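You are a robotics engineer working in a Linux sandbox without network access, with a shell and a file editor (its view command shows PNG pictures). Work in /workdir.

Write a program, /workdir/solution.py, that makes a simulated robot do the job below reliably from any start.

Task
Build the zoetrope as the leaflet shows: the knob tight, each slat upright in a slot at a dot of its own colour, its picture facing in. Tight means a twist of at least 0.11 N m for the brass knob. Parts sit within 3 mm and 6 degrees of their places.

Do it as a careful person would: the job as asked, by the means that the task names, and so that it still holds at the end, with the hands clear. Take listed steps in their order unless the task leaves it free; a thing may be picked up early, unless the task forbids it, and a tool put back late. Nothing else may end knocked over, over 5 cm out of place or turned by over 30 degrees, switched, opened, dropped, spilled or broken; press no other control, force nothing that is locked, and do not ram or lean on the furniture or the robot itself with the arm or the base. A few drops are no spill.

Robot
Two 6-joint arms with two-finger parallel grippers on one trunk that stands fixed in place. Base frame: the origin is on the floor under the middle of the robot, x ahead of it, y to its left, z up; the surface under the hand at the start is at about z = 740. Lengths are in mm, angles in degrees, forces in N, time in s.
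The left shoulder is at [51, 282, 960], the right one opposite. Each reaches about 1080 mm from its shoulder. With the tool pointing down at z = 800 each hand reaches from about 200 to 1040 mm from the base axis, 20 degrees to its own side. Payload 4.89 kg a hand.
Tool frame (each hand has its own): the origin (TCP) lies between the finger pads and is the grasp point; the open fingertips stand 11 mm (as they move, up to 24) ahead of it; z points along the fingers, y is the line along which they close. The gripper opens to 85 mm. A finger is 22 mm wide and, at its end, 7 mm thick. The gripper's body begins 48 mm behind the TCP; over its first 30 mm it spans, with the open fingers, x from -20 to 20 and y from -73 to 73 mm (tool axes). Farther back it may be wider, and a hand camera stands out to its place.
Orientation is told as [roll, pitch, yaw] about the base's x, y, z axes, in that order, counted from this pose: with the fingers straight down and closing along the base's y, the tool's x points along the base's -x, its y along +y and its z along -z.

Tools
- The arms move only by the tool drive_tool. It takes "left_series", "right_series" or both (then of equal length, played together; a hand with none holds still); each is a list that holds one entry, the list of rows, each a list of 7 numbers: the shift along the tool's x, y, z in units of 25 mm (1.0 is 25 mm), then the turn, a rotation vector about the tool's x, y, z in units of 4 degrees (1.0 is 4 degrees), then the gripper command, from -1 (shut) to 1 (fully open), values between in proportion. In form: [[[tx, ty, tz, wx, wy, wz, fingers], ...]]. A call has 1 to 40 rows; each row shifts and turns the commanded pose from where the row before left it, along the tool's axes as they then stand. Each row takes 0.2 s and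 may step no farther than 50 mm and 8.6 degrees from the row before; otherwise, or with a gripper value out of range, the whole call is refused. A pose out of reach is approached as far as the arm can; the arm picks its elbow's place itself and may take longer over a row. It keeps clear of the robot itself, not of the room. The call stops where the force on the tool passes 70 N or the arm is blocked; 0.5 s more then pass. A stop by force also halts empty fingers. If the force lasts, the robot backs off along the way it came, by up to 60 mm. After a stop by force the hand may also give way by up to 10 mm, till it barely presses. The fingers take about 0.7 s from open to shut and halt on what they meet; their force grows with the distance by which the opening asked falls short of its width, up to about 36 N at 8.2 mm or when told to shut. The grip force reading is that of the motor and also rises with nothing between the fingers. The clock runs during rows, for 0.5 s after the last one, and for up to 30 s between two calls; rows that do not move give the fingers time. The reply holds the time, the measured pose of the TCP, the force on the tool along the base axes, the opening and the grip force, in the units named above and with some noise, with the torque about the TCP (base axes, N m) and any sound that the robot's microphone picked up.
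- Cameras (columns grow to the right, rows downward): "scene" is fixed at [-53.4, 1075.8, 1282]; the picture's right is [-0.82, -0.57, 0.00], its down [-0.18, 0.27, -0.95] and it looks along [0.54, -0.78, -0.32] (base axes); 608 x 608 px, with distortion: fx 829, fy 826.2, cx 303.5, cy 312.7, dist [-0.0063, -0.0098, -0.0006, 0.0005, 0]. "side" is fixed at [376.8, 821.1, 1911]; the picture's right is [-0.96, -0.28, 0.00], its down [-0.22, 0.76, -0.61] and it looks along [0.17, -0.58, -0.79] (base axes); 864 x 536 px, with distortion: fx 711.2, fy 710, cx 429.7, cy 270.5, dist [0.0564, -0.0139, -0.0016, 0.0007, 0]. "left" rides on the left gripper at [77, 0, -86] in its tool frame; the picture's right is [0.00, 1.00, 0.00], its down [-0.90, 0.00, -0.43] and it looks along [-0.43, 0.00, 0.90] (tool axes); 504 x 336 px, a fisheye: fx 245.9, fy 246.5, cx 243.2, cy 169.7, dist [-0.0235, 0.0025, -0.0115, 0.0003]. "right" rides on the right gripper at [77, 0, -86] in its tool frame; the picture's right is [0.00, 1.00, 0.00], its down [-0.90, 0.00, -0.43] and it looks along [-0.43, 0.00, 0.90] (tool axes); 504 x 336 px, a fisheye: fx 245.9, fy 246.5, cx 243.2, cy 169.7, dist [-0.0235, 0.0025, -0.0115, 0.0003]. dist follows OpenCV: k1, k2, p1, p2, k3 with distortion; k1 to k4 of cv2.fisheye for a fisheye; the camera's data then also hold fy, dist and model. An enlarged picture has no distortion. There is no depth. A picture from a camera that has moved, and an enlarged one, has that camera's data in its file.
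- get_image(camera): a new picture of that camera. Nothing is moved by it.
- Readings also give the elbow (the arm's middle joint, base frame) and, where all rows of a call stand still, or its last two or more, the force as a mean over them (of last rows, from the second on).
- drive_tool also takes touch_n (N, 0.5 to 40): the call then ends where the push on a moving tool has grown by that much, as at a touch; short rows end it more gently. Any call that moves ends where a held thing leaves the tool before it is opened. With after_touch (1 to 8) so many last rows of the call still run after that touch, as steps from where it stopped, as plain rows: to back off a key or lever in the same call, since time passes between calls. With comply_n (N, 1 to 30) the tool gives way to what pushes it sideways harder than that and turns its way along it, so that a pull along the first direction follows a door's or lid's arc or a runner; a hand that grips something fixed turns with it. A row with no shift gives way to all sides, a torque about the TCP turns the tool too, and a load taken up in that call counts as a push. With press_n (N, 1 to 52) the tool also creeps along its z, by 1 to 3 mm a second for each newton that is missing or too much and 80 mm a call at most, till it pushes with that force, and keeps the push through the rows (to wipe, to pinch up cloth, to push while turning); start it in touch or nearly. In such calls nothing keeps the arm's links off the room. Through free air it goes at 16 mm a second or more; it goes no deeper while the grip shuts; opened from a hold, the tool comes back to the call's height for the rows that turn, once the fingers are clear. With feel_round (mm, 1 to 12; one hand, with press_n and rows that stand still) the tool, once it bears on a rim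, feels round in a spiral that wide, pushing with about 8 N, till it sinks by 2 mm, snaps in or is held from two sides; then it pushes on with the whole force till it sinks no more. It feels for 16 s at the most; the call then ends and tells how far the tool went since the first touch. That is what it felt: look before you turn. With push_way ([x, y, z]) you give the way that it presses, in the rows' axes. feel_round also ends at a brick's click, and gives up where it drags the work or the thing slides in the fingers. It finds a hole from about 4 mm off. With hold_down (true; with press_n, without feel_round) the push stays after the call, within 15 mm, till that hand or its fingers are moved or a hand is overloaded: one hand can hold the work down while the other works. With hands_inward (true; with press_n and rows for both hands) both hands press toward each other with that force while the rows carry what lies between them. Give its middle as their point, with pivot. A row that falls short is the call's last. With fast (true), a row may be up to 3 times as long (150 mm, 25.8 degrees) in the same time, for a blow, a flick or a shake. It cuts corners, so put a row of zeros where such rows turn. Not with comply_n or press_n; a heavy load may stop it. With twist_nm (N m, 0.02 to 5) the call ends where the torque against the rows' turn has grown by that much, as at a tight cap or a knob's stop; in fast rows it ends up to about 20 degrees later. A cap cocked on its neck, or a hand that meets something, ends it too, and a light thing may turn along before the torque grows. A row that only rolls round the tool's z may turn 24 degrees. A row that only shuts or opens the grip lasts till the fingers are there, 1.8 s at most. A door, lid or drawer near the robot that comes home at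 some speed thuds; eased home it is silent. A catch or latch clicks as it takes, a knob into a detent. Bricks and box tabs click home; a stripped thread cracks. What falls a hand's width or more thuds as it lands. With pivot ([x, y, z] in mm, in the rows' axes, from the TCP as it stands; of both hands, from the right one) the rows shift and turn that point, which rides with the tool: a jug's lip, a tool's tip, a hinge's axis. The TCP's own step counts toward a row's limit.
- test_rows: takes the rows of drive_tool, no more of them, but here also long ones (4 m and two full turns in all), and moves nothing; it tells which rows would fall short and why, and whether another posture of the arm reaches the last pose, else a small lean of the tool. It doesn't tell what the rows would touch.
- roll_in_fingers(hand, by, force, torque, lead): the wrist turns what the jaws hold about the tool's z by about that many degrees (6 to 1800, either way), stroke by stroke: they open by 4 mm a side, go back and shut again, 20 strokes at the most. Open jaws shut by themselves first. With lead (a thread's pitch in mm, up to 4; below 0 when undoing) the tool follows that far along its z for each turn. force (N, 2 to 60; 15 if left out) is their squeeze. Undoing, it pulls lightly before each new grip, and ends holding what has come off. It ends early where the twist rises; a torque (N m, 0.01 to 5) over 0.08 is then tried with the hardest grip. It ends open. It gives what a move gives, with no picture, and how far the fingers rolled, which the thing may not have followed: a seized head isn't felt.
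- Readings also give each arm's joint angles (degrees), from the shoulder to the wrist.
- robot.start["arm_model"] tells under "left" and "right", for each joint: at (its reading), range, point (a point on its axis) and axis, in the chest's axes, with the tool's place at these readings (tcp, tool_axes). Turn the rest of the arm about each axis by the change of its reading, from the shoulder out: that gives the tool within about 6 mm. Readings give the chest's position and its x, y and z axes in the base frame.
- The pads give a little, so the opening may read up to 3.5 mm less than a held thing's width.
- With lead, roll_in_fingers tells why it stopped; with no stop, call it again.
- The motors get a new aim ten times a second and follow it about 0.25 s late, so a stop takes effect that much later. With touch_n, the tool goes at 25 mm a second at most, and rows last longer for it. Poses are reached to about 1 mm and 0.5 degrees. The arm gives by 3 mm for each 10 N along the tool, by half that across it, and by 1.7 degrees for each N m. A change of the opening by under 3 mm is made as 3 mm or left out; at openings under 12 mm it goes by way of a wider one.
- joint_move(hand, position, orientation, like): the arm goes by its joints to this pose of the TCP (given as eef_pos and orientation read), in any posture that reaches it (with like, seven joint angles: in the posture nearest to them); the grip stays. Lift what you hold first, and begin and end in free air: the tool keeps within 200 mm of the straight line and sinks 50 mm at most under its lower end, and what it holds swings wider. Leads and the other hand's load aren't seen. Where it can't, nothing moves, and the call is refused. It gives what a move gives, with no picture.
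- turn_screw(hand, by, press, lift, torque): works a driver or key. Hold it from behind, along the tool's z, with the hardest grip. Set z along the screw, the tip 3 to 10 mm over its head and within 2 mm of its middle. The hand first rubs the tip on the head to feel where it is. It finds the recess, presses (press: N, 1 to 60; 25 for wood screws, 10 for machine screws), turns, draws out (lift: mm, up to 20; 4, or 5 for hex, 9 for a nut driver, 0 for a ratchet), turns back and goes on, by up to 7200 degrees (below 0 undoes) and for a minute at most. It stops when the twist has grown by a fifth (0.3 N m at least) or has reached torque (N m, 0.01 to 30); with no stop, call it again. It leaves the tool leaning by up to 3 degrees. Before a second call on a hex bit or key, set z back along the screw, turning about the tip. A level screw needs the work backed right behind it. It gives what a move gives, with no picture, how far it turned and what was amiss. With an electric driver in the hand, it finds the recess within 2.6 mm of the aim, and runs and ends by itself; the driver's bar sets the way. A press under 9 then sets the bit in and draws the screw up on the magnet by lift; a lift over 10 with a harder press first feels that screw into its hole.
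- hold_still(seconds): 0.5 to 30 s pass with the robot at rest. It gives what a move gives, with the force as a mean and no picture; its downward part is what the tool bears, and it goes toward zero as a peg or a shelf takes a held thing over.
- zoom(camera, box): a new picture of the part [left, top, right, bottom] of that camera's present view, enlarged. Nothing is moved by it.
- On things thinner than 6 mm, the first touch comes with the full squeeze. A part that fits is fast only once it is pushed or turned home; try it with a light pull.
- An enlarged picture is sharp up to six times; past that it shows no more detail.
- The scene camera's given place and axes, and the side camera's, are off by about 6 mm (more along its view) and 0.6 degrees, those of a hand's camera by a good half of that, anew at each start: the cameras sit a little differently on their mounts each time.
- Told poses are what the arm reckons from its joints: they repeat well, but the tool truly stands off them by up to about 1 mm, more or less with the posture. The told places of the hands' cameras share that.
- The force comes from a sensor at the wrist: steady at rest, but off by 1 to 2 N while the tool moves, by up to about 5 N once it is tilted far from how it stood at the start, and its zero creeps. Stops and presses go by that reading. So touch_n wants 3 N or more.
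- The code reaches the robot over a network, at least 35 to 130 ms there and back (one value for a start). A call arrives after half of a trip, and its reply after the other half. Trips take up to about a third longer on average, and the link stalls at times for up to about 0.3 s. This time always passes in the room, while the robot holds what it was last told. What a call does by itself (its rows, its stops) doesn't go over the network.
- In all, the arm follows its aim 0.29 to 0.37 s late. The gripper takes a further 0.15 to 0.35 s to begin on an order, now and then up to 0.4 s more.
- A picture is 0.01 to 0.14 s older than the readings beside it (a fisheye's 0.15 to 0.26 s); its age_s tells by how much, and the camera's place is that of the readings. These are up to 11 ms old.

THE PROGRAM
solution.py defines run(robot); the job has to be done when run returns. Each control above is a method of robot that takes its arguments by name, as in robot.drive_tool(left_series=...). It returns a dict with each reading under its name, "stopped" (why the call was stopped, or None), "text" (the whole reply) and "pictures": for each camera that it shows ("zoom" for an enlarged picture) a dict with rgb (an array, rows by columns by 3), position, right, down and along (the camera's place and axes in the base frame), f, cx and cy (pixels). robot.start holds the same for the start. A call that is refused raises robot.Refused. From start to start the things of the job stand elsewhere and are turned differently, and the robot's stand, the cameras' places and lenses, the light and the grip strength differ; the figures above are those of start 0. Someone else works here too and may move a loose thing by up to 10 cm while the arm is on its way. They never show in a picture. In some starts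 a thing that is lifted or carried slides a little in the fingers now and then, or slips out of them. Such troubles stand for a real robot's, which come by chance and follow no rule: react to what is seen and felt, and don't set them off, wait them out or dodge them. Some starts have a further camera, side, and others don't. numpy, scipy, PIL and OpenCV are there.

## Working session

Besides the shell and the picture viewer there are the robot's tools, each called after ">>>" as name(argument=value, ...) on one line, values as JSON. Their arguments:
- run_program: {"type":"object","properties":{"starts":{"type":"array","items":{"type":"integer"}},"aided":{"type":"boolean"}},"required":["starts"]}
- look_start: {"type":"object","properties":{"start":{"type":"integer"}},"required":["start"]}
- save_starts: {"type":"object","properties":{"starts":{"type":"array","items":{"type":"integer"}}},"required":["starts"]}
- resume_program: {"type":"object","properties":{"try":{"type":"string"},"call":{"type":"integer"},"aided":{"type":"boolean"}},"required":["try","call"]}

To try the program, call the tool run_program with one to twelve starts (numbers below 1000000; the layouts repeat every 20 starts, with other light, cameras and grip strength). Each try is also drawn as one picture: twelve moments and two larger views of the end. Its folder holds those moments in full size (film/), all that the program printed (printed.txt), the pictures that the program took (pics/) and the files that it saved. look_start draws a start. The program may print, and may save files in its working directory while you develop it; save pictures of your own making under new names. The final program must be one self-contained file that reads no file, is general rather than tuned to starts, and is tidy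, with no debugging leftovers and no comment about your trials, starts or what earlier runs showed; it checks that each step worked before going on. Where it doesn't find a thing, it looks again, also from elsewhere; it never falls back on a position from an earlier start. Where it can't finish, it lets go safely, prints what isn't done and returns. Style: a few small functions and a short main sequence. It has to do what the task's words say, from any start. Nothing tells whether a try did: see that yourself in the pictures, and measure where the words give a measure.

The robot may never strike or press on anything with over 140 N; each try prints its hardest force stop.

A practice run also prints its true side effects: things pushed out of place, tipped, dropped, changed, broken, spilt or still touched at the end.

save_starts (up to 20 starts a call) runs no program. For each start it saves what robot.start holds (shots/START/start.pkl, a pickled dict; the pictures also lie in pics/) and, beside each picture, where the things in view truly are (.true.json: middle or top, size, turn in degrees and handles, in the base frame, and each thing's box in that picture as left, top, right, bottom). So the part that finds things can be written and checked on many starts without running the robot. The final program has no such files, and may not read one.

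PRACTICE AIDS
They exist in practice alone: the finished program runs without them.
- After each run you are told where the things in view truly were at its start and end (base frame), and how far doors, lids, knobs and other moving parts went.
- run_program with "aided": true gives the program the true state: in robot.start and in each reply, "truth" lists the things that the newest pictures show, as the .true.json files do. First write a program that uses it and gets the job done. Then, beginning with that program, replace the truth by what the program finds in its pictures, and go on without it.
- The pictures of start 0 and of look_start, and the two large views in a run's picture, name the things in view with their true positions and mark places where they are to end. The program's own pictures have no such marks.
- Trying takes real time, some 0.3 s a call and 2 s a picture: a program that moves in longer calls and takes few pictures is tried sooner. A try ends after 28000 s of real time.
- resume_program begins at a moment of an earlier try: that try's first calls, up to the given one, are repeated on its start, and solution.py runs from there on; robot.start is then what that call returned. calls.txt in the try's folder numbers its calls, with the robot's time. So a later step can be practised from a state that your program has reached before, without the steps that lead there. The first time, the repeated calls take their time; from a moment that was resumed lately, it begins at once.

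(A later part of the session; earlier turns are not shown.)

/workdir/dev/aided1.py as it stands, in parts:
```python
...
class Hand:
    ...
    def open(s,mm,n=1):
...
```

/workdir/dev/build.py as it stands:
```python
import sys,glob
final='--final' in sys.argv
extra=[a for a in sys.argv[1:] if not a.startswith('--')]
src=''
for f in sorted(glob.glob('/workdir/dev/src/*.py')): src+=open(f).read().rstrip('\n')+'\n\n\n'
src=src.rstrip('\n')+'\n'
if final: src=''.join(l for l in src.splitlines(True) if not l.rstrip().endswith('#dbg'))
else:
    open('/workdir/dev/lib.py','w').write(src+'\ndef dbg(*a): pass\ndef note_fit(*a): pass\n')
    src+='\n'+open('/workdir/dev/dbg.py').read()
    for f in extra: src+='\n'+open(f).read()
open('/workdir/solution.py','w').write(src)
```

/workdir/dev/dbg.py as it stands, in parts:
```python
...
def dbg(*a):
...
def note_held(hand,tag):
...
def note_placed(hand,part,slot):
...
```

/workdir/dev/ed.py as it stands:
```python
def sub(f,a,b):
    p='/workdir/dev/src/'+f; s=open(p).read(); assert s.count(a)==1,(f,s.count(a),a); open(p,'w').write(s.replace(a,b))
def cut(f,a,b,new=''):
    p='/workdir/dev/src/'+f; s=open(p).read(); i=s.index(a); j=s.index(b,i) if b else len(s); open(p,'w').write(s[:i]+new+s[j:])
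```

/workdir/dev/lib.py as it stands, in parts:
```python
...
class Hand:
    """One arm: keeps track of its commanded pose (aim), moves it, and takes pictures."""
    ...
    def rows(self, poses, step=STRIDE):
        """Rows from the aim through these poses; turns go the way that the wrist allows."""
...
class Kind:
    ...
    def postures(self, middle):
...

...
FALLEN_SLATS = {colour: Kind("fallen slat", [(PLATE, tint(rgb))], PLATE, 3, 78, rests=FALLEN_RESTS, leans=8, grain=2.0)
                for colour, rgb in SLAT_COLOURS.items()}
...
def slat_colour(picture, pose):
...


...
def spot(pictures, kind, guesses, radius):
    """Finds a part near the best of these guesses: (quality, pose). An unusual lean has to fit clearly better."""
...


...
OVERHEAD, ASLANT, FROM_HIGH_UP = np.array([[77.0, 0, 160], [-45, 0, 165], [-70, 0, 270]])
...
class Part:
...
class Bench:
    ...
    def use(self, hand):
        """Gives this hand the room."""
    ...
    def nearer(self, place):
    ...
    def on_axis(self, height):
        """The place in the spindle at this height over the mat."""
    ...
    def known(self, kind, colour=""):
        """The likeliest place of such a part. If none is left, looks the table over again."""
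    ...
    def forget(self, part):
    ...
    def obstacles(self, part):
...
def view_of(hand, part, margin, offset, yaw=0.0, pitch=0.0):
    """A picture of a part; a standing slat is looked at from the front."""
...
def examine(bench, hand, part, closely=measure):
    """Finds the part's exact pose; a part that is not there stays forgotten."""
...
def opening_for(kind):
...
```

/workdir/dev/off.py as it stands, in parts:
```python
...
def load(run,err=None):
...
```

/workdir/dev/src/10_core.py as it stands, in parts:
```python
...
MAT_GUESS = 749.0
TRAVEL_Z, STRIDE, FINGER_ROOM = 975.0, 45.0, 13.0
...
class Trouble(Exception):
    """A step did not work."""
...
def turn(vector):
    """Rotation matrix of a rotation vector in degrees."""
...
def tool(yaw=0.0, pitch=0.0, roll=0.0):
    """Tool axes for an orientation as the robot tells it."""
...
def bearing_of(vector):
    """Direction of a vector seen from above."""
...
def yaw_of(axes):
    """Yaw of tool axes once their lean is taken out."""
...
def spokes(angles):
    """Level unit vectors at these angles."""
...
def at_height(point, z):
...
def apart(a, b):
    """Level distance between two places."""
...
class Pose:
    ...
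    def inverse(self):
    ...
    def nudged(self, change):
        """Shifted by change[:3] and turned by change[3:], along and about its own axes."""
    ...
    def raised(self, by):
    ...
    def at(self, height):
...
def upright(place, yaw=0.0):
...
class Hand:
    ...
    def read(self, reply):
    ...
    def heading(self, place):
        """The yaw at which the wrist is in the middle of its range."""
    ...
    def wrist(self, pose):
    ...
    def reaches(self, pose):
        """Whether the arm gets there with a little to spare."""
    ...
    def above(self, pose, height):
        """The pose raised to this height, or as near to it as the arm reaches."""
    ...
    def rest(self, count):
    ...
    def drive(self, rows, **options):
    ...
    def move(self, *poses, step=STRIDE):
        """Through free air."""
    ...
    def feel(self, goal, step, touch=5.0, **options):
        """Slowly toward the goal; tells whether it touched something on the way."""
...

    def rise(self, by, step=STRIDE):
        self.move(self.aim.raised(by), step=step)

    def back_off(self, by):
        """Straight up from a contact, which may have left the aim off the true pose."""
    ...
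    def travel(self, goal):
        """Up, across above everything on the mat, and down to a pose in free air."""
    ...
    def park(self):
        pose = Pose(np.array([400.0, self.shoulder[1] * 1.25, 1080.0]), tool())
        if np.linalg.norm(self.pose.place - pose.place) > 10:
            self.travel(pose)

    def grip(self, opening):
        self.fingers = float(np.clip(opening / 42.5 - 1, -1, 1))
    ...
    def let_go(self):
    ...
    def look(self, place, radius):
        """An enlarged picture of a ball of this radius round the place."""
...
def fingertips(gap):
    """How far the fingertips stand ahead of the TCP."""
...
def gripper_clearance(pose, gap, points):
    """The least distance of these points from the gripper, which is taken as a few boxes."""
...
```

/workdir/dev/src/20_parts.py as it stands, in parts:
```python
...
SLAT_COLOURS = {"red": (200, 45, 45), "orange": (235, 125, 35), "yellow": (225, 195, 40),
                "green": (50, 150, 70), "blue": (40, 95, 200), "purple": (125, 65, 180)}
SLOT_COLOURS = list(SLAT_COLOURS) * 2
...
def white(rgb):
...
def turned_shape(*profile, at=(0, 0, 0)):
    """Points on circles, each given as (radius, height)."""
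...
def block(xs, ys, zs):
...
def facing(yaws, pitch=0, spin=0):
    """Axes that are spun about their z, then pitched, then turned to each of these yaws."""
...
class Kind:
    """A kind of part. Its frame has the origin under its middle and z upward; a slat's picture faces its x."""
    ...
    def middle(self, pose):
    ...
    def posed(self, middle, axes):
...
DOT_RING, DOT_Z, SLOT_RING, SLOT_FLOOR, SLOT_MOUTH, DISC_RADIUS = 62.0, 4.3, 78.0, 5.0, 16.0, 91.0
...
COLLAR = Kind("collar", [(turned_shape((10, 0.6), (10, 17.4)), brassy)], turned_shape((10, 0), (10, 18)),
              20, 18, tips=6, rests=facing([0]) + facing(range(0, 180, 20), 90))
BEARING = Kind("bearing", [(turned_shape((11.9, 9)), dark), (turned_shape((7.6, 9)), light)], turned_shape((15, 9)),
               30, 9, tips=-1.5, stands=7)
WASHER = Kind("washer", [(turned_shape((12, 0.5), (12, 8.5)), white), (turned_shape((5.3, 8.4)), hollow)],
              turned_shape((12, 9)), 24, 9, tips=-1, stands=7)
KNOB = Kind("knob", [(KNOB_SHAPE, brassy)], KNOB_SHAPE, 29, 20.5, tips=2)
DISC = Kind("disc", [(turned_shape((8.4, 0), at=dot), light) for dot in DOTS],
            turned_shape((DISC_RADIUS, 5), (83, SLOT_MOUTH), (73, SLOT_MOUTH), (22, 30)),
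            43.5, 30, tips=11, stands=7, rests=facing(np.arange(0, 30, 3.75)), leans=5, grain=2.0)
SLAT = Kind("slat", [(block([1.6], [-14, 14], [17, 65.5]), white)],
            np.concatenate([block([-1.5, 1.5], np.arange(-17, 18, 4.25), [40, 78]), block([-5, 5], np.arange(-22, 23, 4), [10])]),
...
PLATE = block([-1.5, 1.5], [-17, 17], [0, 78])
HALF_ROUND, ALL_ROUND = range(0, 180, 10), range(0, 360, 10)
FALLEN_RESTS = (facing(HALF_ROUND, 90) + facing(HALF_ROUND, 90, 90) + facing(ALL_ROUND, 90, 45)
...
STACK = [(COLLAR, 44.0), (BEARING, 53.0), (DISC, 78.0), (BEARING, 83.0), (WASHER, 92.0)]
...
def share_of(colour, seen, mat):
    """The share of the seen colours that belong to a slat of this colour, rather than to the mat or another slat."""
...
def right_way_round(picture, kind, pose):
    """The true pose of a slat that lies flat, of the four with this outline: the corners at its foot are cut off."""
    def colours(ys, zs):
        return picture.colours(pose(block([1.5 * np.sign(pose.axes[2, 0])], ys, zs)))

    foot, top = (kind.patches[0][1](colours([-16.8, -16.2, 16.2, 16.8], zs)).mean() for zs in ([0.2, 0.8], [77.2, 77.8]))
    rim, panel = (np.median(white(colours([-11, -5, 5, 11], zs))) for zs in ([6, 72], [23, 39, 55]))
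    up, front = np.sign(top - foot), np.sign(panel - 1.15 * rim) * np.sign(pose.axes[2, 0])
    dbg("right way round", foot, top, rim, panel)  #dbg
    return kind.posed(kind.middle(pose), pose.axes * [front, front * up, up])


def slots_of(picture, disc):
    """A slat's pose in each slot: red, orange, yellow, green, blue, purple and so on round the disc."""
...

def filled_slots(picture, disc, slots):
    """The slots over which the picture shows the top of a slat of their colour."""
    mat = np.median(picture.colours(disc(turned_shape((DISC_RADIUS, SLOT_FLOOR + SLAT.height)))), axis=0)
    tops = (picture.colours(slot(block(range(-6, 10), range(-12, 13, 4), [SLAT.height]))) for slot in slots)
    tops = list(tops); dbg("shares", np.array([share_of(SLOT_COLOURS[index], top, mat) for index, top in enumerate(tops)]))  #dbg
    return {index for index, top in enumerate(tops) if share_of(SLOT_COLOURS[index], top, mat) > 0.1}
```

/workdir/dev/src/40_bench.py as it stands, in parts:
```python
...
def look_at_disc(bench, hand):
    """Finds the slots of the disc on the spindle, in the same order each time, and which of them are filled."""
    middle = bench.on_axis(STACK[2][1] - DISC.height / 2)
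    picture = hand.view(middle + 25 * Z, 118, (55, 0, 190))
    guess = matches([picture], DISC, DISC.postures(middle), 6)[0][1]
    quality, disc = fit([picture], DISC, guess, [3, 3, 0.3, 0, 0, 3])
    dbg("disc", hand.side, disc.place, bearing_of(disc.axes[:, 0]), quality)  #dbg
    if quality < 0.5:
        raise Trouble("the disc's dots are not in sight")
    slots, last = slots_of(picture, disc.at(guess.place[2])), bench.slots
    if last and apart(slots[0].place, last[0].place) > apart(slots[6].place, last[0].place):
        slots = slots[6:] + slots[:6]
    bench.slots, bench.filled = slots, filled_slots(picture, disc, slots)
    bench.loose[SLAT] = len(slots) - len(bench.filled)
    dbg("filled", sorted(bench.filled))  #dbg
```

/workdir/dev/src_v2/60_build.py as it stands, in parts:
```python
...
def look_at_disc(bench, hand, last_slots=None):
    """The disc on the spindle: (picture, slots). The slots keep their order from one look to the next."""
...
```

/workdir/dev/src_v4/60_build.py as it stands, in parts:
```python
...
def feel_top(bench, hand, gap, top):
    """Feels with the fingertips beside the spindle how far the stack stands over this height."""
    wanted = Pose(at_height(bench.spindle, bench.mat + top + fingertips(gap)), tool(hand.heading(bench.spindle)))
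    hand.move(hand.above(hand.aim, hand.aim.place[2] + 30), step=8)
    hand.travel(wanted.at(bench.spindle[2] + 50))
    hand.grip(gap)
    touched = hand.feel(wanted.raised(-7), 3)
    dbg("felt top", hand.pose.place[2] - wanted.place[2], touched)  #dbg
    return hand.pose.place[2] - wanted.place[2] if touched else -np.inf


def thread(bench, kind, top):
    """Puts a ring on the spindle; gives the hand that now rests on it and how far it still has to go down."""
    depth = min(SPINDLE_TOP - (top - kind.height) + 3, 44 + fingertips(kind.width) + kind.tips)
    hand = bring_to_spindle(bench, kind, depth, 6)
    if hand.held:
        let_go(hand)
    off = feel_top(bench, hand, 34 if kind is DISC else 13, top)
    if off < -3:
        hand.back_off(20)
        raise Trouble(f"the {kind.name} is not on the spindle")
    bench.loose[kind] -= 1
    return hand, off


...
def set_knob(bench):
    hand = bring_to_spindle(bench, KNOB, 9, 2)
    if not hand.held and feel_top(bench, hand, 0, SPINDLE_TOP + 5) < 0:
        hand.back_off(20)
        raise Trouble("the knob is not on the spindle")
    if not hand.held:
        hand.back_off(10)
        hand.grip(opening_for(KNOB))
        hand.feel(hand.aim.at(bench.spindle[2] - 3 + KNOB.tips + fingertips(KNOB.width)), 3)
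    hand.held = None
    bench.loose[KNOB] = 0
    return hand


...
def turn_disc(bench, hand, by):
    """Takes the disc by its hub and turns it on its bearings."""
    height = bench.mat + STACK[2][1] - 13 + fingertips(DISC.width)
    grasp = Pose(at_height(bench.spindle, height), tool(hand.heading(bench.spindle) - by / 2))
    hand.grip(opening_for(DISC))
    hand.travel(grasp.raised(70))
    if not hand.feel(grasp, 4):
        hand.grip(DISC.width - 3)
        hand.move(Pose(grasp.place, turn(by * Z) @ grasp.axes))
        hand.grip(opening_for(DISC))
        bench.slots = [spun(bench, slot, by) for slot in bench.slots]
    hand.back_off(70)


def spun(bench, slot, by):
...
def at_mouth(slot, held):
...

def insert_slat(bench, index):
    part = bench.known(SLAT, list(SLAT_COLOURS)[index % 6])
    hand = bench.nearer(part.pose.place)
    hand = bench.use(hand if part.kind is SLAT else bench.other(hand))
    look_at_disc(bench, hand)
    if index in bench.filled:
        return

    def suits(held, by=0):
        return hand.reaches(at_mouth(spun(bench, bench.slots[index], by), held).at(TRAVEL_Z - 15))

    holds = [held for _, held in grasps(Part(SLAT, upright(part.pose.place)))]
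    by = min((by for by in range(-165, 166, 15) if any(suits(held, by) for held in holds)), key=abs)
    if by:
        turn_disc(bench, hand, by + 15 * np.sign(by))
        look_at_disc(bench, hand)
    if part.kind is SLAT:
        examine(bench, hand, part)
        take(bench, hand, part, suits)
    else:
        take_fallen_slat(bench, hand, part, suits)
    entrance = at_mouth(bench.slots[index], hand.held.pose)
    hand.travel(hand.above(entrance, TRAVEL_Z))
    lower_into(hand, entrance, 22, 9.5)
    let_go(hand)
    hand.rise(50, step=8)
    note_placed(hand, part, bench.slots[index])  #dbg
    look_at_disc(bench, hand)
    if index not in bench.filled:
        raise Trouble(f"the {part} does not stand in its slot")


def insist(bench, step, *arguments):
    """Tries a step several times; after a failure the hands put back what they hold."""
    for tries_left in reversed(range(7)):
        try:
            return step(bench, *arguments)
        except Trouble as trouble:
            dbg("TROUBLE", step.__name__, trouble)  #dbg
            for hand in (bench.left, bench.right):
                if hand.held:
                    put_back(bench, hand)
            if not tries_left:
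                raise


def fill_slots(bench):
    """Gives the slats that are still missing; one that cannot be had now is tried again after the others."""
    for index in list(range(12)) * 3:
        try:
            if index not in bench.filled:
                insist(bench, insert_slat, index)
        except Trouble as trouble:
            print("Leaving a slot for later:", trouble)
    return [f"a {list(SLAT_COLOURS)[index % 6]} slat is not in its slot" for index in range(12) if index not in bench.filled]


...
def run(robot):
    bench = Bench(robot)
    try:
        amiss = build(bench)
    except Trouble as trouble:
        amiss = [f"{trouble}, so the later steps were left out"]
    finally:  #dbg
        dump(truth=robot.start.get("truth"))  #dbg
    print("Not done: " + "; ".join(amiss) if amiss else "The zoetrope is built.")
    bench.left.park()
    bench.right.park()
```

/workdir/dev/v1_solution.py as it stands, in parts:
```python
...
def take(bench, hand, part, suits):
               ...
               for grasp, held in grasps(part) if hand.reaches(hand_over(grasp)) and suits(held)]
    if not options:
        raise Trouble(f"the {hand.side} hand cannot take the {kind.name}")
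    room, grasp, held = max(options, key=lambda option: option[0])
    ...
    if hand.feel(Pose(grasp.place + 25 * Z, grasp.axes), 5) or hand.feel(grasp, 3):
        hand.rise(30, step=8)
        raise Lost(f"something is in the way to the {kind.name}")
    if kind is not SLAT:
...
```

```bash
cd /workdir && cat > dev/src/50_handle.py <<'E'
# ---------------------------------------------------------------- taking and carrying

NUDGES = sorted(((2.2 * x, 2.2 * y, 0) for x in range(-2, 3) for y in range(-2, 3) if abs(x * y) < 4), key=np.linalg.norm)
CLEAR_PLACE, CLEAR_YAW = 160 * spokes(155), 65.0


def grasps(part):
    """Ways to take a part: (tool pose, the part's pose in the tool, its width between the fingers)."""
    kind, pose = part.kind, part.pose
    if part.fallen:
        return [(grasp, grasp.inverse() @ pose, width) for grasp, width in pinches(part)]
    if pose.tilt < 45:
        holds = [Pose((kind.tips + fingertips(kind.width)) * Z, tool(yaw))
                 for yaw in ((90, -90) if kind is SLAT else range(0, 360, 15))]
        return [(pose @ hold, hold.inverse(), kind.width) for hold in holds]
    found = []
    for yaw in bearing_of(pose.axes[:, 2]) + np.array([0, 180]):
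        aslant = tool(yaw, 45)
        grasp = Pose(part.middle - aslant[:, 2] * (fingertips(kind.width) - 1.5), aslant)
        found.append((grasp, grasp.inverse() @ kind.posed(part.middle, *facing([yaw], 90)), kind.width))
    return found


def pinches(part):
    """Tool poses that take a fallen slat across or by its ends, each with the width between the fingers."""
    ways = [(yaw, block([-1.5, 1.5], [-17, 17], [along])) for yaw in (0, 180) for along in range(15, 64, 12)]
    for (yaw, held_part), lean in itertools.product(ways + [(90, PLATE), (-90, PLATE)], (0, 20, -20)):
        points, axes = part.pose(held_part), tool(bearing_of(part.pose.axes[:, 2]) + yaw, lean)
        tips = at_height(points.mean(0), max(points[:, 2].min() - 4, points[:, 2].max() - 16))
        width = np.ptp(points @ axes[:, 1])
        yield Pose(tips - axes[:, 2] * fingertips(width), axes), width


def hand_over(pose):
    """The pose from which the hand goes down slowly: its fingertips are still above the slats."""
    return pose.at(max(pose.place[2] + 55, MAT_GUESS + 160))


def best_grasp(bench, hand, part, suits):
    """The roomiest and most upright way to take the part that suits what follows."""
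    points, options = bench.obstacles(part), []
    for grasp, held, width in grasps(part):
        room = min(gripper_clearance(grasp.raised(by), min(width + FINGER_ROOM, 85), points) for by in (0, 25, 50))
        awkward = (abs(hand.wrist(grasp)) / 60 + 30 * abs(grasp.axes[2, 1]) + 10 * abs(grasp.axes[2, 0])
                   + width / 20 + abs(part.kind.middle(held)[0]) / 12)
        if room > -1 and hand.reaches(hand_over(grasp)) and suits(held):
            options.append((min(room, 8) - awkward, grasp, held, width))
    if not options:
        raise Trouble(f"the {hand.side} hand has no way to take the {part}")
    dbg("take", part, "merit %.1f" % max(o[0] for o in options), "of", len(options))  #dbg
    return max(options, key=lambda option: option[0])[1:]


def grab(bench, hand, part, suits):
    """Goes down on to the part by feel, shuts the fingers and checks that it is between them."""
    bench.forget(part)
    grasp, held, width = best_grasp(bench, hand, part, suits)
    kind, opening = part.kind, min(width + FINGER_ROOM, 85)
    dbg("grasp", grasp.place, "yaw", yaw_of(grasp.axes), "lean", 180 - grasp.tilt, "width", float(width))  #dbg
    hand.grip(opening)
    hand.travel(hand_over(grasp))
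    touched = hand.feel(grasp.raised(25), 5) or hand.feel(grasp, 3)
    if hand.pose.place[2] < grasp.place[2] + (10 if part.fallen else 5):
        if touched:
            hand.back_off(fingertips(width) - fingertips(opening) + 0.2)
        hand.grip(0)
        if kind.width - 2 < hand.gap < width + 2:
            held = hand.pose.inverse() @ grasp @ held
            hand.held = Part(kind, kind.posed(kind.middle(held) * [1, 0, 1], held.axes), part.colour)
            hand.taken_at = hand.pose
            note_held(hand, "gripped")  #dbg
            return
        hand.grip(opening)
    hand.back_off(30)
    raise Trouble(f"the fingers missed the {part}")


def take(bench, hand, part, suits):
    """Lifts a part out of its holder or off its peg; a fallen slat is first drawn out from under the disc."""
    grab(bench, hand, part, suits)
    if part.kind is SLAT and part.pose.place[2] == bench.mat:
        bench.fixtures.append(part.pose(HOLDER))
    under = DISC_RADIUS + 6 - min(apart(point, bench.spindle) for point in part.body)
    if part.fallen and under > 0 and part.middle[2] < bench.mat + 45:
        outward = spokes(bearing_of(part.middle - bench.spindle))
        hand.move(Pose(hand.aim.place + under * outward + 6 * Z, hand.aim.axes), step=5)
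    hand.rise(18, step=5)
    hand.move(hand.above(hand.aim, TRAVEL_Z))
    note_held(hand, "lifted")  #dbg


def lower_into(hand, entrance, depth, enough):
    """Lowers the held part by feel into or on to its seat; where it lands on the rim, it tries beside that place.

    At the tool pose `entrance` the part's foot is level with the rim; it has gone in once it is `enough` lower.
    If it has slid in the fingers, the highest landing tells where the rim is.
    """
    def now():
        return entrance.place[2] - hand.pose.place[2]

    def sink(nudge):
        goal = Pose(entrance.place + turn(yaw_of(entrance.axes) * Z) @ nudge - depth * Z, entrance.axes)
        if sunk or hand.stopped:
            hand.back_off(now() - min([*sunk.values(), now()]) + 15)
            hand.move(goal.at(hand.aim.place[2]))
        for _ in range(2):
            touched = hand.feel(Pose(at_height(hand.aim.place, goal.place[2]), goal.axes), 1.2, comply_n=2)
            if not touched or now() > max(enough, depth - 10):
                break
        dbg("sunk", hand.held, nudge, now(), "of", depth, "moved", hand.pose.place[:2] - goal.place[:2])  #dbg
        sunk[nudge] = now()
        return sunk[nudge] > enough + min(0, *sunk.values())

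    sunk = {}
    hand.feel(entrance.raised(9), 5)
    for nudge in NUDGES:
        if sink(nudge):
            return
        deepest = max(sunk, key=sunk.get)
        if sunk[deepest] > enough + min(0, *sunk.values()) and sink(deepest):
            return
    hand.back_off(25)
    raise Trouble(f"the {hand.held} did not go into its place")


def put_back(bench, hand):
    """Lowers what the hand holds, by feel, to where it was taken from."""
    try:
        bench.use(hand).travel(hand.above(hand.taken_at, TRAVEL_Z))
        if not hand.feel(hand.taken_at.raised(12), 5):
            hand.feel(hand.taken_at.raised(-5), 1.2, comply_n=2)
    except Trouble as trouble:
        print("While putting a part back:", trouble)
    if hand.held:
        bench.parts.insert(0, Part(hand.held.kind, hand.taken_at @ hand.held.pose, hand.held.colour))
        hand.let_go()
    hand.back_off(30)


def lay_out(bench, part):
    """Moves a fallen slat to the clear place in front of the base; the hand leans so that it comes to lie flat."""
    hand = bench.use(bench.nearer(part.middle))
    examine(bench, hand, part)
    take(bench, hand, part, lambda held: True)
    place, axes = bench.on_axis(0) + CLEAR_PLACE, tool(CLEAR_YAW - 90 * (hand.gap > 60), 0, -12)
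    goal = Pose(place - axes @ hand.held.middle, axes)
    hand.travel(hand_over(goal))
    hand.feel(goal.raised(25), 5) or hand.feel(goal, 3)
    hand.back_off(3)
    hand.let_go()
    hand.rise(40, step=8)
    part.pose = part.kind.posed(place, *facing([CLEAR_YAW], 90))


def pass_upright(bench, part, suits):
    """The left hand takes a laid-out slat by its edges, near its foot, and holds it upright for the right one."""
    giver, taker = bench.use(bench.left), bench.right
    examine(bench, giver, part)
    picture = view_of(giver, part, 12, OVERHEAD)
    shift = spot([picture], part.kind, [part.pose], 3)[1]
    part.pose = part.kind.posed(part.middle, right_way_round(picture, part.kind, shift))
    if abs(part.pose.axes[2, 0]) < 0.97:
        raise Trouble(f"the {part} does not lie flat")
    take(bench, giver, part, lambda held: held.axes[0, 2] < -0.98 and held.place[0] < 20)
    giver.travel(Pose(bench.on_axis(250) - 130 * X, tool(-45, -90)))
    grab(bench, taker, Part(SLAT, giver.pose @ giver.held.pose, part.colour), suits)
    taker.taken_at = upright(part.middle) @ taker.held.pose.inverse()
    giver.let_go()
    giver.move(giver.aim.nudged([0, 0, -70, 0, 0, 0]), step=10)
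    giver.park()
E
cat > /tmp/e5.py <<'E'
import sys; sys.path.insert(0,'/workdir/dev')
from ed import *
sub('10_core.py','''        self.move(self.aim.raised(by), step=step)''','''        self.move(self.above(self.aim, self.aim.place[2] + by), step=step)''')
sub('10_core.py','''        self.travel(pose)
        return self.look(place, radius)''','''        self.travel(pose)
        self.drive(self.rest(1))
        return self.look(place, radius)''')
cut('20_parts.py','SLAT = Kind(','HALF_ROUND, ALL','''PLATE = block([-1.5, 1.5], np.arange(-17, 18, 8.5), np.arange(0, 79, 13))
HOLDER = block([-5, 5], np.arange(-22, 23, 4), [10])
SLAT = Kind("slat", [(block([1.6], [-14, 14], [17, 65.5]), white)], np.concatenate([PLATE, HOLDER]),
            3, 78, tips=34, rests=facing(range(0, 360, 15)), leans=1.5)
''')
sub('20_parts.py','''    """The true pose of a slat that lies flat, of the four with this outline: the corners at its foot are cut off."""''','''    """The true axes of a slat that lies flat, of the four with this outline: the corners at its foot are cut off."""''')
sub('20_parts.py','return kind.posed(kind.middle(pose), pose.axes * [front, front * up, up])','return pose.axes * [front, front * up, up]')
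sub('50_handle.py','''    shift = spot([picture], part.kind, [part.pose], 3)[1]
    part.pose = part.kind.posed(part.middle, right_way_round(picture, part.kind, shift))
''','''    _, pose = spot([picture], part.kind, [part.pose], 3)
    part.pose = part.kind.posed(part.middle, right_way_round(picture, part.kind, pose))
''')
f='60_build.py'
sub(f,'''    hand.move(hand.above(hand.aim, hand.aim.place[2] + 30), step=8)
''','''    hand.rise(30, step=8)
''')
sub(f,'''at_height(bench.spindle, bench.mat + top + fingertips(gap))''','''bench.on_axis(top + fingertips(gap))''')
sub(f,'''        let_go(hand)
    off =''','''        hand.let_go()
    off =''')
s=open('/workdir/dev/src/'+f).read()
s=s.replace('opening_for(KNOB)','KNOB.width + FINGER_ROOM').replace('opening_for(DISC)','DISC.width + FINGER_ROOM')
s=s.replace('hand.pose, KNOB.width + FINGER_ROOM / 42.5 - 1','hand.pose, (KNOB.width + FINGER_ROOM) / 42.5 - 1')
s=s.replace('''    height = bench.mat + STACK[2][1] - 13 + fingertips(DISC.width)
    grasp = Pose(at_height(bench.spindle, height), tool(hand.heading(bench.spindle) - by / 2))
''','''    grasp = Pose(bench.on_axis(STACK[2][1] - 13 + fingertips(DISC.width)), tool(hand.heading(bench.spindle) - by / 2))
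''')
open('/workdir/dev/src/'+f,'w').write(s)
cut(f,'def insert_slat','def insist','''def insert_slat(bench, index):
    """Fetches a slat of this slot's colour and stands it in the slot; turns the disc if that is out of reach."""
    part = bench.known(SLAT, SLOT_COLOURS[index])
    if part.fallen:
        lay_out(bench, part)
    hand = bench.use(bench.right if part.fallen else bench.nearer(part.middle))
    look_at_disc(bench, hand)

    def suits(held, by=0):
        return hand.reaches(at_mouth(spun(bench, bench.slots[index], by), held).at(TRAVEL_Z - 15))

    holds = [held for _, held, _ in grasps(Part(SLAT, upright(part.middle)))]
    by = min((by for by in range(-165, 166, 15) if (all if part.fallen else any)(suits(held, by) for held in holds)), key=abs)
    if by:
        turn_disc(bench, hand, by + 15 * np.sign(by))
        look_at_disc(bench, hand)
    try:
        if part.fallen:
            pass_upright(bench, part, suits)
        else:
            examine(bench, hand, part)
            take(bench, hand, part, suits)
        entrance = at_mouth(bench.slots[index], hand.held.pose)
        hand.travel(hand.above(entrance, TRAVEL_Z))
        lower_into(hand, entrance, 22, 5.5)
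        hand.let_go()
    except Slipped as trouble:
        print("Checking whether it fell into its slot:", trouble)
    hand.rise(50, step=8)
    note_placed(hand, part, bench.slots[index])  #dbg
    look_at_disc(bench, bench.use(hand))
    if index not in bench.filled:
        raise Trouble(f"the {part} does not stand in its slot")


''')
sub(f,'''[f"a {list(SLAT_COLOURS)[index % 6]} slat is not in its slot" for index in range(12) if index not in bench.filled]''','''[f"one {colour} slat is not in its slot" for index, colour in enumerate(SLOT_COLOURS) if index not in bench.filled]''')
sub(f,'''    bench.left.park()
    bench.right.park()''','''    for hand in (bench.left, bench.right):
        try:
            hand.park()
        except Trouble as trouble:
            print("While clearing the hands:", trouble)''')
E
python /tmp/e5.py; sed -i 's/_truth(hand,(p.colour+. .+p.kind.name).strip(),m)/_truth(hand,(p.colour+" "+p.kind.name.split()[-1]).strip(),m)/' dev/dbg.py; grep -n "_truth(hand" dev/dbg.py; python dev/build.py; python -c "import solution"
```

```text
25:def _truth(hand,name,near):
31:    p=hand.held; m=p.kind.middle(hand.pose@p.pose); t=_truth(hand,(p.colour+" "+p.kind.name.split()[-1]).strip(),m)
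34:    t=_truth(hand,part.colour+' slat',SLAT.middle(slot))
```

```bash
cd /workdir && cat > /tmp/e6.py <<'E'
import sys; sys.path.insert(0,'/workdir/dev')
from ed import *
sub('10_core.py','''    def rise(self, by''','''    def descend(self, goal):
        """Down by feel, the last stretch gently; tells whether it touched something on the way."""
        return self.feel(goal.raised(25), 5) or self.feel(goal, 3)

    def rise(self, by''')
sub('50_handle.py','touched = hand.feel(grasp.raised(25), 5) or hand.feel(grasp, 3)','touched = hand.descend(grasp)')
sub('50_handle.py','hand.feel(goal.raised(25), 5) or hand.feel(goal, 3)','hand.descend(goal)')
sub('60_build.py','''    look_at_disc(bench, hand)

    def suits''','''    look_at_disc(bench, hand)
    if index in bench.filled:
        return

    def suits''')
E
python /tmp/e6.py; python dev/build.py
cat > /tmp/t5.py <<'E'
import sys,time; sys.path.insert(0,'/workdir/dev')
from off import *
lib.dbg=lambda *a: print('      ',*[np.round(x,2) if not isinstance(x,str) else x for x in a])
for run,col,lo in (('020_start42','blue',129),('020_start45','orange',118),('019_start38','red',146),('019_start29','orange',107),('018_start0','green',4)):
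    P,L=load(run); D=L['pics']; k=FALLEN_SLATS[col]; n=0
    for i in range(lo,len(P)):
        p=P[i]
        if 'photograph' in p.tag or 'look_at_disc' in p.tag: continue
        T=[t for t in p.truth if col+' slat' in t['name'] and t['tilt']>60 and t['centre'][2]<800]
        if not T: continue
        c=np.array(T[0]['centre'],float)
        if not p.holds(c+[[30,0,0],[-30,0,0],[0,30,0],[0,-30,0]]).all(): continue
        n+=1
        if n>5: break
        t0=time.time(); q,pose=spot([p],k,k.postures(c+[5,-5,3]),22)
        s='%s %d %s q%.2f e%s tilt %.0f(%d) nz %.2f %s %.1fs'%(run,i,p.tag[10:32],q,k.middle(pose)-c,pose.tilt,T[0]['tilt'],pose.axes[2,0],slat_colour(p,pose),time.time()-t0)
        if 'measure' in p.tag and 'measure' in P[i-1].tag:
            q,p2=spot([P[i-1],p],k,k.postures(c+[5,-5,3]),14); s+=' | pair q%.2f e%s tilt %.0f nz %.2f'%(q,k.middle(p2)-c,p2.tilt,p2.axes[2,0])
        print(s)
    if col in('blue','green'):
        for i in range(lo,len(P)):
            p=P[i]
            if p.tag.startswith('look<view<take_fallen') or (col=='green' and i in (5,7)):
                c=np.array([t for t in p.truth if col+' slat' in t['name'] and t['tilt']>60][0]['centre'],float)
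                q,pose=spot([p],k,k.postures(c),10); ax=right_way_round(p,k,pose); print('   over',i,'%.2f'%q,'bearing %.0f'%bearing_of(ax[:,2]),'face %.2f'%ax[2,0])
    del P,L,D
E
timeout 570 python -u /tmp/t5.py
```

```text
020_start42 130 confirm<examine<take_f q0.67 e[ 9.73 -0.3   4.98] tilt 68(99) nz -0.93 blue 0.5s
020_start42 131 measure<examine<take_f q0.76 e[ 6.57  2.32 -6.42] tilt 90(99) nz -0.99 blue 0.4s
020_start42 132 measure<examine<take_f q0.90 e[ 0.29  0.13 -1.09] tilt 80(99) nz -0.98 blue 0.3s | pair q0.78 e[ 0.29  0.36 -0.34] tilt 81 nz -0.99
020_start42 133 take_fallen_slat<inser q0.98 e[0.3  0.24 0.81] tilt 80(99) nz -0.98 blue 0.2s
020_start42 134 _there<grab<take<take_ q0.44 e[-8.6   2.28  0.37] tilt 91(99) nz -0.75 orange 0.4s
       right way round 0.18 -0.23 2.5 2.43
   over 133 0.98 bearing 177 face -0.99
       right way round 0.2 -0.23 2.5 2.43
   over 151 0.98 bearing 177 face -0.99
       right way round 0.15 -0.23 2.48 2.43
   over 171 0.98 bearing 177 face -0.99
       right way round 0.12 -0.21 2.5 2.43
   over 189 0.98 bearing 177 face -0.99
       right way round 0.12 -0.19 2.5 2.43
   over 207 0.98 bearing 177 face -0.99
       right way round 0.09 -0.25 2.47 2.44
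   over 232 0.97 bearing 177 face -0.99
       right way round 0.13 -0.23 2.46 2.43
   over 252 0.97 bearing 177 face -0.99
       right way round 0.1 -0.25 2.46 2.43
   over 274 0.98 bearing 177 face -0.99
       right way round 0.1 -0.26 2.46 2.43
   over 294 0.98 bearing 177 face -0.99
       right way round 0.11 -0.24 2.46 2.43
   over 312 0.97 bearing 177 face -0.99
       right way round 0.13 -0.24 2.47 2.44
   over 334 0.98 bearing 177 face -0.99
020_start45 149 confirm<examine<take_f q0.99 e[ 0.64  0.28 -1.87] tilt 90(90) nz 0.01 orange 0.3s
020_start45 249 confirm<examine<take_f q0.99 e[ 0.41  0.54 -1.15] tilt 90(90) nz 0.01 orange 0.2s
019_start38 147 confirm<examine<take_f q0.98 e[ 1.09 -0.2  -0.2 ] tilt 87(90) nz -0.96 red 0.3s
019_start38 148 measure<examine<take_f q0.68 e[ 0.32 -0.97  2.06] tilt 92(90) nz -0.95 red 0.4s
019_start38 149 measure<examine<take_f q0.97 e[ 0.86 -0.47  1.02] tilt 91(90) nz -0.95 red 0.3s | pair q0.68 e[ 1.07 -0.64  0.34] tilt 90 nz -0.95
019_start38 150 take_fallen_slat<inser q0.71 e[ 1.08 -0.51  0.86] tilt 92(90) nz -0.99 red 0.3s
019_start38 164 confirm<examine<take_f q0.98 e[ 1.35 -0.37 -0.87] tilt 85(90) nz -0.97 red 0.3s
019_start29 142 confirm<examine<insert q0.93 e[-0.25  0.6  -1.44] tilt 90(90) nz 0.01 orange 0.3s
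019_start29 143 measure<examine<insert q0.86 e[-0.31  0.61 -0.31] tilt 90(90) nz 0.01 orange 0.3s
019_start29 144 measure<examine<insert q0.42 e[ -0.46 -18.7    3.19] tilt 38(90) nz -0.62 orange 0.5s | pair q0.33 e[-24.6   -2.65  49.75] tilt 36 nz -0.58
018_start0 4 run<<module><_run_code q0.96 e[ 3.55 -4.69 -0.1 ] tilt 90(90) nz -1.00 green 0.3s
018_start0 5 run<<module><_run_code q0.95 e[ 3.06 -3.41  0.57] tilt 90(90) nz -1.00 green 0.2s
018_start0 6 run<<module><_run_code q0.97 e[5.21 0.06 0.86] tilt 90(90) nz -1.00 green 0.3s
018_start0 7 run<<module><_run_code q0.96 e[ 2.97 -3.46  0.73] tilt 89(90) nz -1.00 green 0.2s
018_start0 8 module><_run_code<_run q0.84 e[ 1.46 -4.18  0.45] tilt 90(90) nz -1.00 green 0.3s
       right way round 0.0 0.27 2.64 2.65
   over 5 0.96 bearing -30 face -1.00
       right way round 0.32 0.0 2.63 2.65
   over 7 0.95 bearing -30 face -1.00
```

```bash
cd /workdir && cat > /tmp/e7.py <<'E'
import sys; sys.path.insert(0,'/workdir/dev')
from ed import *
sub('20_parts.py','''    rim, panel = (np.median(white(colours([-11, -5, 5, 11], zs))) for zs in ([6, 72], [23, 39, 55]))
    up, front = np.sign(top - foot), np.sign(panel - 1.15 * rim) * np.sign(pose.axes[2, 0])
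''','''    rim, panel = (np.median(colours([-12, -9, 9, 12], zs).min(1)) for zs in ([6, 72], [21, 39, 57]))
    up, front = np.sign(top - foot + 1e-6), np.sign(panel - 1.3 * rim - 1e-3) * np.sign(pose.axes[2, 0])
''')
E
python /tmp/e7.py; python dev/build.py
cat > /tmp/t6.py <<'E'
import sys,time,glob; sys.path.insert(0,'/workdir/dev')
from off import *
for run in sorted(glob.glob('runs/020*')+glob.glob('runs/019*')):
    run=run[5:]; P,L=load(run); D=L['pics']; yes=[];no=[]
    for i,p in enumerate(P):
        if 'look_at_disc' in p.tag and 'fits' in D[i]:
            name,place,axes,q=D[i]['fits'][-1]; disc=Pose(place,axes)
            try: slots=slots_of(p,disc)
            except Trouble: print('unclear',run,i); continue
            mat=np.median(p.colours(disc(turned_shape((DISC_RADIUS,SLOT_FLOOR+SLAT.height)))),axis=0)
            C=[np.array(t['centre']) for t in p.truth if 'slat' in t['name']]
            for k,s in enumerate(slots):
                sh=share_of(SLOT_COLOURS[k],p.colours(s(block(range(-6,10),range(-12,13,4),[78]))),mat)
                there=any(np.linalg.norm(c-SLAT.middle(s))<9 for c in C)
                if k%6==5 and not there: 
                    if 0.04<sh<0.16: print('   purple?',run,i,sh)
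                    continue
                (yes if there else no).append((round(sh,2),i,SLOT_COLOURS[k]))
    print(run,len(yes),sorted(yes)[:2],len(no),sorted(no)[-2:])
    del P,L,D
E
timeout 570 python -u /tmp/t6.py | sed 's/np.float64//g'
```

```text
unclear 019_start29 79
unclear 019_start29 83
unclear 019_start29 87
unclear 019_start29 91
unclear 019_start29 107
unclear 019_start29 109
unclear 019_start29 111
unclear 019_start29 125
unclear 019_start29 129
unclear 019_start29 133
unclear 019_start29 137
unclear 019_start29 141
unclear 019_start29 145
unclear 019_start29 146
unclear 019_start29 150
unclear 019_start29 151
unclear 019_start29 155
unclear 019_start29 159
unclear 019_start29 163
unclear 019_start29 167
unclear 019_start29 168
unclear 019_start29 181
unclear 019_start29 182
unclear 019_start29 183
unclear 019_start29 184
unclear 019_start29 185
unclear 019_start29 186
019_start29 0 [] 0 []
unclear 019_start32 62
unclear 019_start32 63
unclear 019_start32 64
unclear 019_start32 68
unclear 019_start32 73
unclear 019_start32 74
unclear 019_start32 78
unclear 019_start32 79
unclear 019_start32 80
unclear 019_start32 81
unclear 019_start32 82
unclear 019_start32 86
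unclear 019_start32 90
unclear 019_start32 94
unclear 019_start32 95
unclear 019_start32 96
unclear 019_start32 101
unclear 019_start32 117
unclear 019_start32 118
unclear 019_start32 122
unclear 019_start32 123
unclear 019_start32 124
unclear 019_start32 125
unclear 019_start32 129
unclear 019_start32 130
019_start32 6 [((0.32), 97, 'yellow'), ((0.4), 97, 'green')] 15 [((0.0), 97, 'red'), ((0.0), 97, 'yellow')]
019_start36 0 [] 0 []
unclear 019_start38 79
unclear 019_start38 83
unclear 019_start38 87
unclear 019_start38 91
unclear 019_start38 95
unclear 019_start38 99
unclear 019_start38 103
unclear 019_start38 107
unclear 019_start38 111
unclear 019_start38 127
unclear 019_start38 132
unclear 019_start38 146
unclear 019_start38 163
unclear 019_start38 168
unclear 019_start38 182
unclear 019_start38 187
unclear 019_start38 191
unclear 019_start38 208
unclear 019_start38 212
unclear 019_start38 213
unclear 019_start38 229
unclear 019_start38 242
unclear 019_start38 243
unclear 019_start38 247
unclear 019_start38 248
019_start38 0 [] 0 []
020_start41 0 [] 0 []
020_start42 319 [((0.14), 209, 'yellow'), ((0.17), 113, 'yellow')] 136 [((0.0), 316, 'blue'), ((0.0), 330, 'blue')]
020_start43 143 [((0.31), 121, 'blue'), ((0.31), 121, 'green')] 110 [((0.0), 111, 'blue'), ((0.0), 112, 'blue')]
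020_start45 343 [((0.25), 159, 'green'), ((0.25), 160, 'green')] 172 [((0.06), 172, 'orange'), ((0.06), 186, 'orange')]
020_start46 139 [((0.38), 101, 'orange'), ((0.38), 101, 'red')] 112 [((0.0), 127, 'blue'), ((0.0), 128, 'blue')]
020_start47 189 [((0.19), 198, 'yellow'), ((0.3), 202, 'yellow')] 162 [((0.0), 202, 'red'), ((0.0), 215, 'red')]
020_start48 131 [((0.17), 111, 'yellow'), ((0.19), 112, 'yellow')] 110 [((0.0), 111, 'blue'), ((0.0), 112, 'blue')]
020_start50 145 [((0.31), 115, 'red'), ((0.31), 116, 'red')] 126 [((0.02), 84, 'orange'), ((0.03), 79, 'orange')]
020_start51 135 [((0.31), 132, 'green'), ((0.31), 133, 'green')] 116 [((0.0), 115, 'blue'), ((0.0), 128, 'blue')]
020_start53 143 [((0.34), 135, 'green'), ((0.34), 139, 'green')] 110 [((0.0), 129, 'blue'), ((0.0), 130, 'blue')]
020_start55 0 [] 0 []
020_start59 131 [((0.14), 112, 'yellow'), ((0.14), 116, 'yellow')] 110 [((0.0), 111, 'blue'), ((0.0), 112, 'blue')]
```

```bash
cd /workdir && cat > /tmp/e8.py <<'E'
import sys; sys.path.insert(0,'/workdir/dev')
from ed import *
sub('20_parts.py','''def filled_slots(picture, disc, slots):
    """The slots over which the picture shows the top of a slat of their colour."""''','''def filled_slots(picture, disc, slots, expected):
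    """The slots over which the picture shows the top of a slat of their colour; a glimpse will do where one is expected."""''')
sub('20_parts.py','''    return {index for index, top in enumerate(tops) if share_of(SLOT_COLOURS[index], top, mat) > 0.1}''','''    return {index for index, top in enumerate(tops)
            if share_of(SLOT_COLOURS[index], top, mat) > (0.04 if index in expected else 0.12)}''')
sub('40_bench.py','filled_slots(picture, disc, slots)','filled_slots(picture, disc, slots, bench.filled)')
sub('60_build.py','''        hand.let_go()
    except Slipped as trouble:
        print("Checking whether it fell into''','''        hand.let_go()
        bench.filled.add(index)
    except Slipped as trouble:
        print("Checking whether it fell into''')
E
python /tmp/e8.py
cat > dev/t_inject.py <<'E'
# dev only: lets go of things on purpose to exercise the recovery
_drive=Hand.drive; _INJ=dict(rng=None,part=None,left=None,n=0)
P_RING,P_SLAT=0.0,0.22
def _inject(self,rows,**o):
    I=_INJ
    if I['rng'] is None: I['rng']=np.random.default_rng(int(abs(self.robot.start['pictures']['left']['position'][0]*1000+self.robot.start['pictures']['left']['f']*977)))
    if self.held is not None and self.held is not I['part']:
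        I['part']=self.held; k=self.held.kind
        p=P_SLAT if k is SLAT and self.pose.place[2]<900 else P_RING if k in (COLLAR,BEARING,WASHER,KNOB) else 0
        I['left']=int(I['rng'].integers(9,26)) if I['rng'].random()<p else None
    if self.held is not None and I['left'] is not None and not o:
        if I['left']<len(rows):
            k=I['left']; I['left']=None
            if k: _drive(self,rows[:k])
            w=self.held.kind.width; dbg('INJECT drop',self.held,self.pose.place)
            self.robot.drive_tool(**{self.side+'_series':[[[0.0]*6+[(w+8)/42.5-1]]]})
            return _drive(self,self.rest(5))
        I['left']-=len(rows)
    return _drive(self,rows,**o)
Hand.drive=_inject
E
python dev/build.py dev/t_inject.py; python -c "import solution"
```

```text
(no output)
```

>>> run_program(starts=[24,25], aided=true)

```text
start 24: the program ran to its end; ended at 1935 s after 992 calls; force stops 0; side effects: none; picture: runs/021_start24/film.png
truly, at the start (base frame, mm): brass collar middle [381.0, -48.0, 758.0], turned 112.0 degrees; ball bearing middle [475.0, 100.0, 760.0], turned -90.0 degrees; ball bearing middle [475.0, 162.0, 760.0], turned -90.0 degrees; thick nylon washer middle [475.0, 222.0, 760.0], turned -90.0 degrees; black drum disc middle [665.0, -398.0, 772.0], turned 60.0 degrees; red slat middle [705.0, 111.0, 788.0], turned -90.0 degrees; orange slat middle [475.0, -262.0, 788.0], turned -90.0 degrees; yellow slat middle [615.0, 177.0, 788.0], turned -90.0 degrees; green slat middle [475.0, -460.0, 788.0], turned -90.0 degrees; blue slat middle [705.0, 243.0, 788.0], turned -90.0 degrees; purple slat middle [615.0, 45.0, 788.0], turned -90.0 degrees; red slat middle [475.0, -328.0, 788.0], turned -90.0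 degrees; orange slat middle [615.0, 243.0, 788.0], turned -90.0 degrees; yellow slat middle [705.0, 177.0, 788.0], turned -90.0 degrees; green slat middle [615.0, 111.0, 788.0], turned -90.0 degrees; blue slat middle [705.0, 45.0, 788.0], turned -90.0 degrees
truly, at the end (base frame, mm): brass collar middle [590.0, -110.0, 784.0], turned 126.0 degrees; ball bearing middle [590.0, -110.0, 828.0], turned -92.0 degrees; ball bearing middle [590.0, -110.0, 797.0], turned -105.0 degrees; thick nylon washer middle [590.0, -110.0, 837.0], turned -104.0 degrees; black drum disc middle [590.0, -110.0, 812.0], turned 90.0 degrees; red slat middle [668.0, -111.0, 841.0], turned -90.0 degrees; orange slat middle [523.0, -71.0, 841.0], turned 60.0 degrees; yellow slat middle [552.0, -43.0, 841.0], turned 30.0 degrees; green slat middle [590.0, -188.0, 841.0], turned 180.0 degrees; blue slat middle [551.0, -177.0, 841.0], turned 150.0 degrees; purple slat middle [524.0, -148.0, 841.0], turned 120.0 degrees; red slat middle [512.0, -110.0, 841.0], turned 90.0 degrees; orange slat middle [656.0, -149.0, 841.0], turned -120.0 degrees; yellow slat middle [629.0, -178.0, 841.0], turned -150.0 degrees; green slat middle [583.0, 37.0, 750.0], turned -9.0 degrees; blue slat middle [648.0, 15.0, 750.0], turned -68.0 degrees
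Checking whether it fell on to the spindle: the disc slipped out of the fingers
Checking whether it fell into its slot: the red slat slipped out of the fingers
Checking whether it fell into its slot: the green slat slipped out of the fingers
Checking whether it fell into its slot: the green slat slipped out of the fingers
Checking whether it fell into its slot: the blue slat slipped out of the fingers
Checking whether it fell into its slot: the blue slat slipped out of the fingers
The zoetrope is built.

start 25: the program ran to its end; ended at 3626 s after 1722 calls; force stops 0; side effects: none; picture: runs/021_start25/film.png
truly, at the start (base frame, mm): brass collar middle [656.0, 74.0, 758.0], turned 175.0 degrees; ball bearing middle [675.0, 200.0, 760.0], turned -90.0 degrees; ball bearing middle [675.0, 262.0, 760.0], turned -90.0 degrees; thick nylon washer middle [675.0, 322.0, 760.0], turned -90.0 degrees; black drum disc middle [792.0, -190.0, 771.0], turned 180.0 degrees; red slat middle [905.0, 211.0, 788.0], turned -90.0 degrees; orange slat middle [675.0, -162.0, 788.0], turned -90.0 degrees; yellow slat middle [815.0, 277.0, 788.0], turned -90.0 degrees; green slat middle [675.0, -360.0, 788.0], turned -90.0 degrees; blue slat middle [905.0, 343.0, 788.0], turned -90.0 degrees; purple slat middle [815.0, 145.0, 788.0], turned -90.0 degrees; red slat middle [675.0, -228.0, 788.0], turned -90.0 degrees; orange slat middle [815.0, 343.0, 788.0], turned -90.0 degrees; yellow slat middle [905.0, 277.0, 788.0], turned -90.0 degrees; green slat middle [815.0, 211.0, 788.0], turned -90.0 degrees; blue slat middle [905.0, 145.0, 788.0], turned -90.0 degrees
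truly, at the end (base frame, mm): brass collar middle [790.0, -9.0, 784.0], turned 168.0 degrees; ball bearing middle [791.0, -10.0, 797.0], turned -91.0 degrees; ball bearing middle [790.0, -10.0, 828.0], turned -106.0 degrees; thick nylon washer middle [790.0, -9.0, 837.0], turned -109.0 degrees; black drum disc middle [790.0, -10.0, 812.0], turned 119.0 degrees; red slat middle [724.0, -46.0, 842.0], turned 119.0 degrees; orange slat middle [713.0, -8.0, 842.0], turned 89.0 degrees; yellow slat middle [856.0, -49.0, 841.0], turned -121.0 degrees; green slat middle [828.0, -78.0, 841.0], turned -151.0 degrees; blue slat middle [789.0, -88.0, 842.0], turned 179.0 degrees; purple slat middle [832.0, 59.0, 840.0], turned -31.0 degrees; red slat middle [861.0, 29.0, 840.0], turned -61.0 degrees; orange slat middle [869.0, -11.0, 840.0], turned -91.0 degrees; yellow slat middle [871.0, 145.0, 789.0], turned -5.0 degrees; green slat middle [753.0, 59.0, 841.0], turned 29.0 degrees; blue slat middle [907.0, 145.0, 788.0], turned -90.0 degrees
Checking whether it fell into its slot: the yellow slat slipped out of the fingers
Checking whether it fell into its slot: the yellow slat slipped out of the fingers
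Checking whether it fell into its slot: the green slat slipped out of the fingers
Leaving a slot for later: the left hand cannot look at [1011.  131.  789.]
Leaving a slot for later: the blue fallen slat is not where it was seen
Leaving a slot for later: the yellow fallen slat is not where it was seen
Leaving a slot for later: the blue fallen slat is not where it was seen
Leaving a slot for later: the yellow fallen slat is not where it was seen
Leaving a slot for later: the blue fallen slat is not where it was seen
Not done: one yellow slat is not in its slot; one blue slat is not in its slot
```

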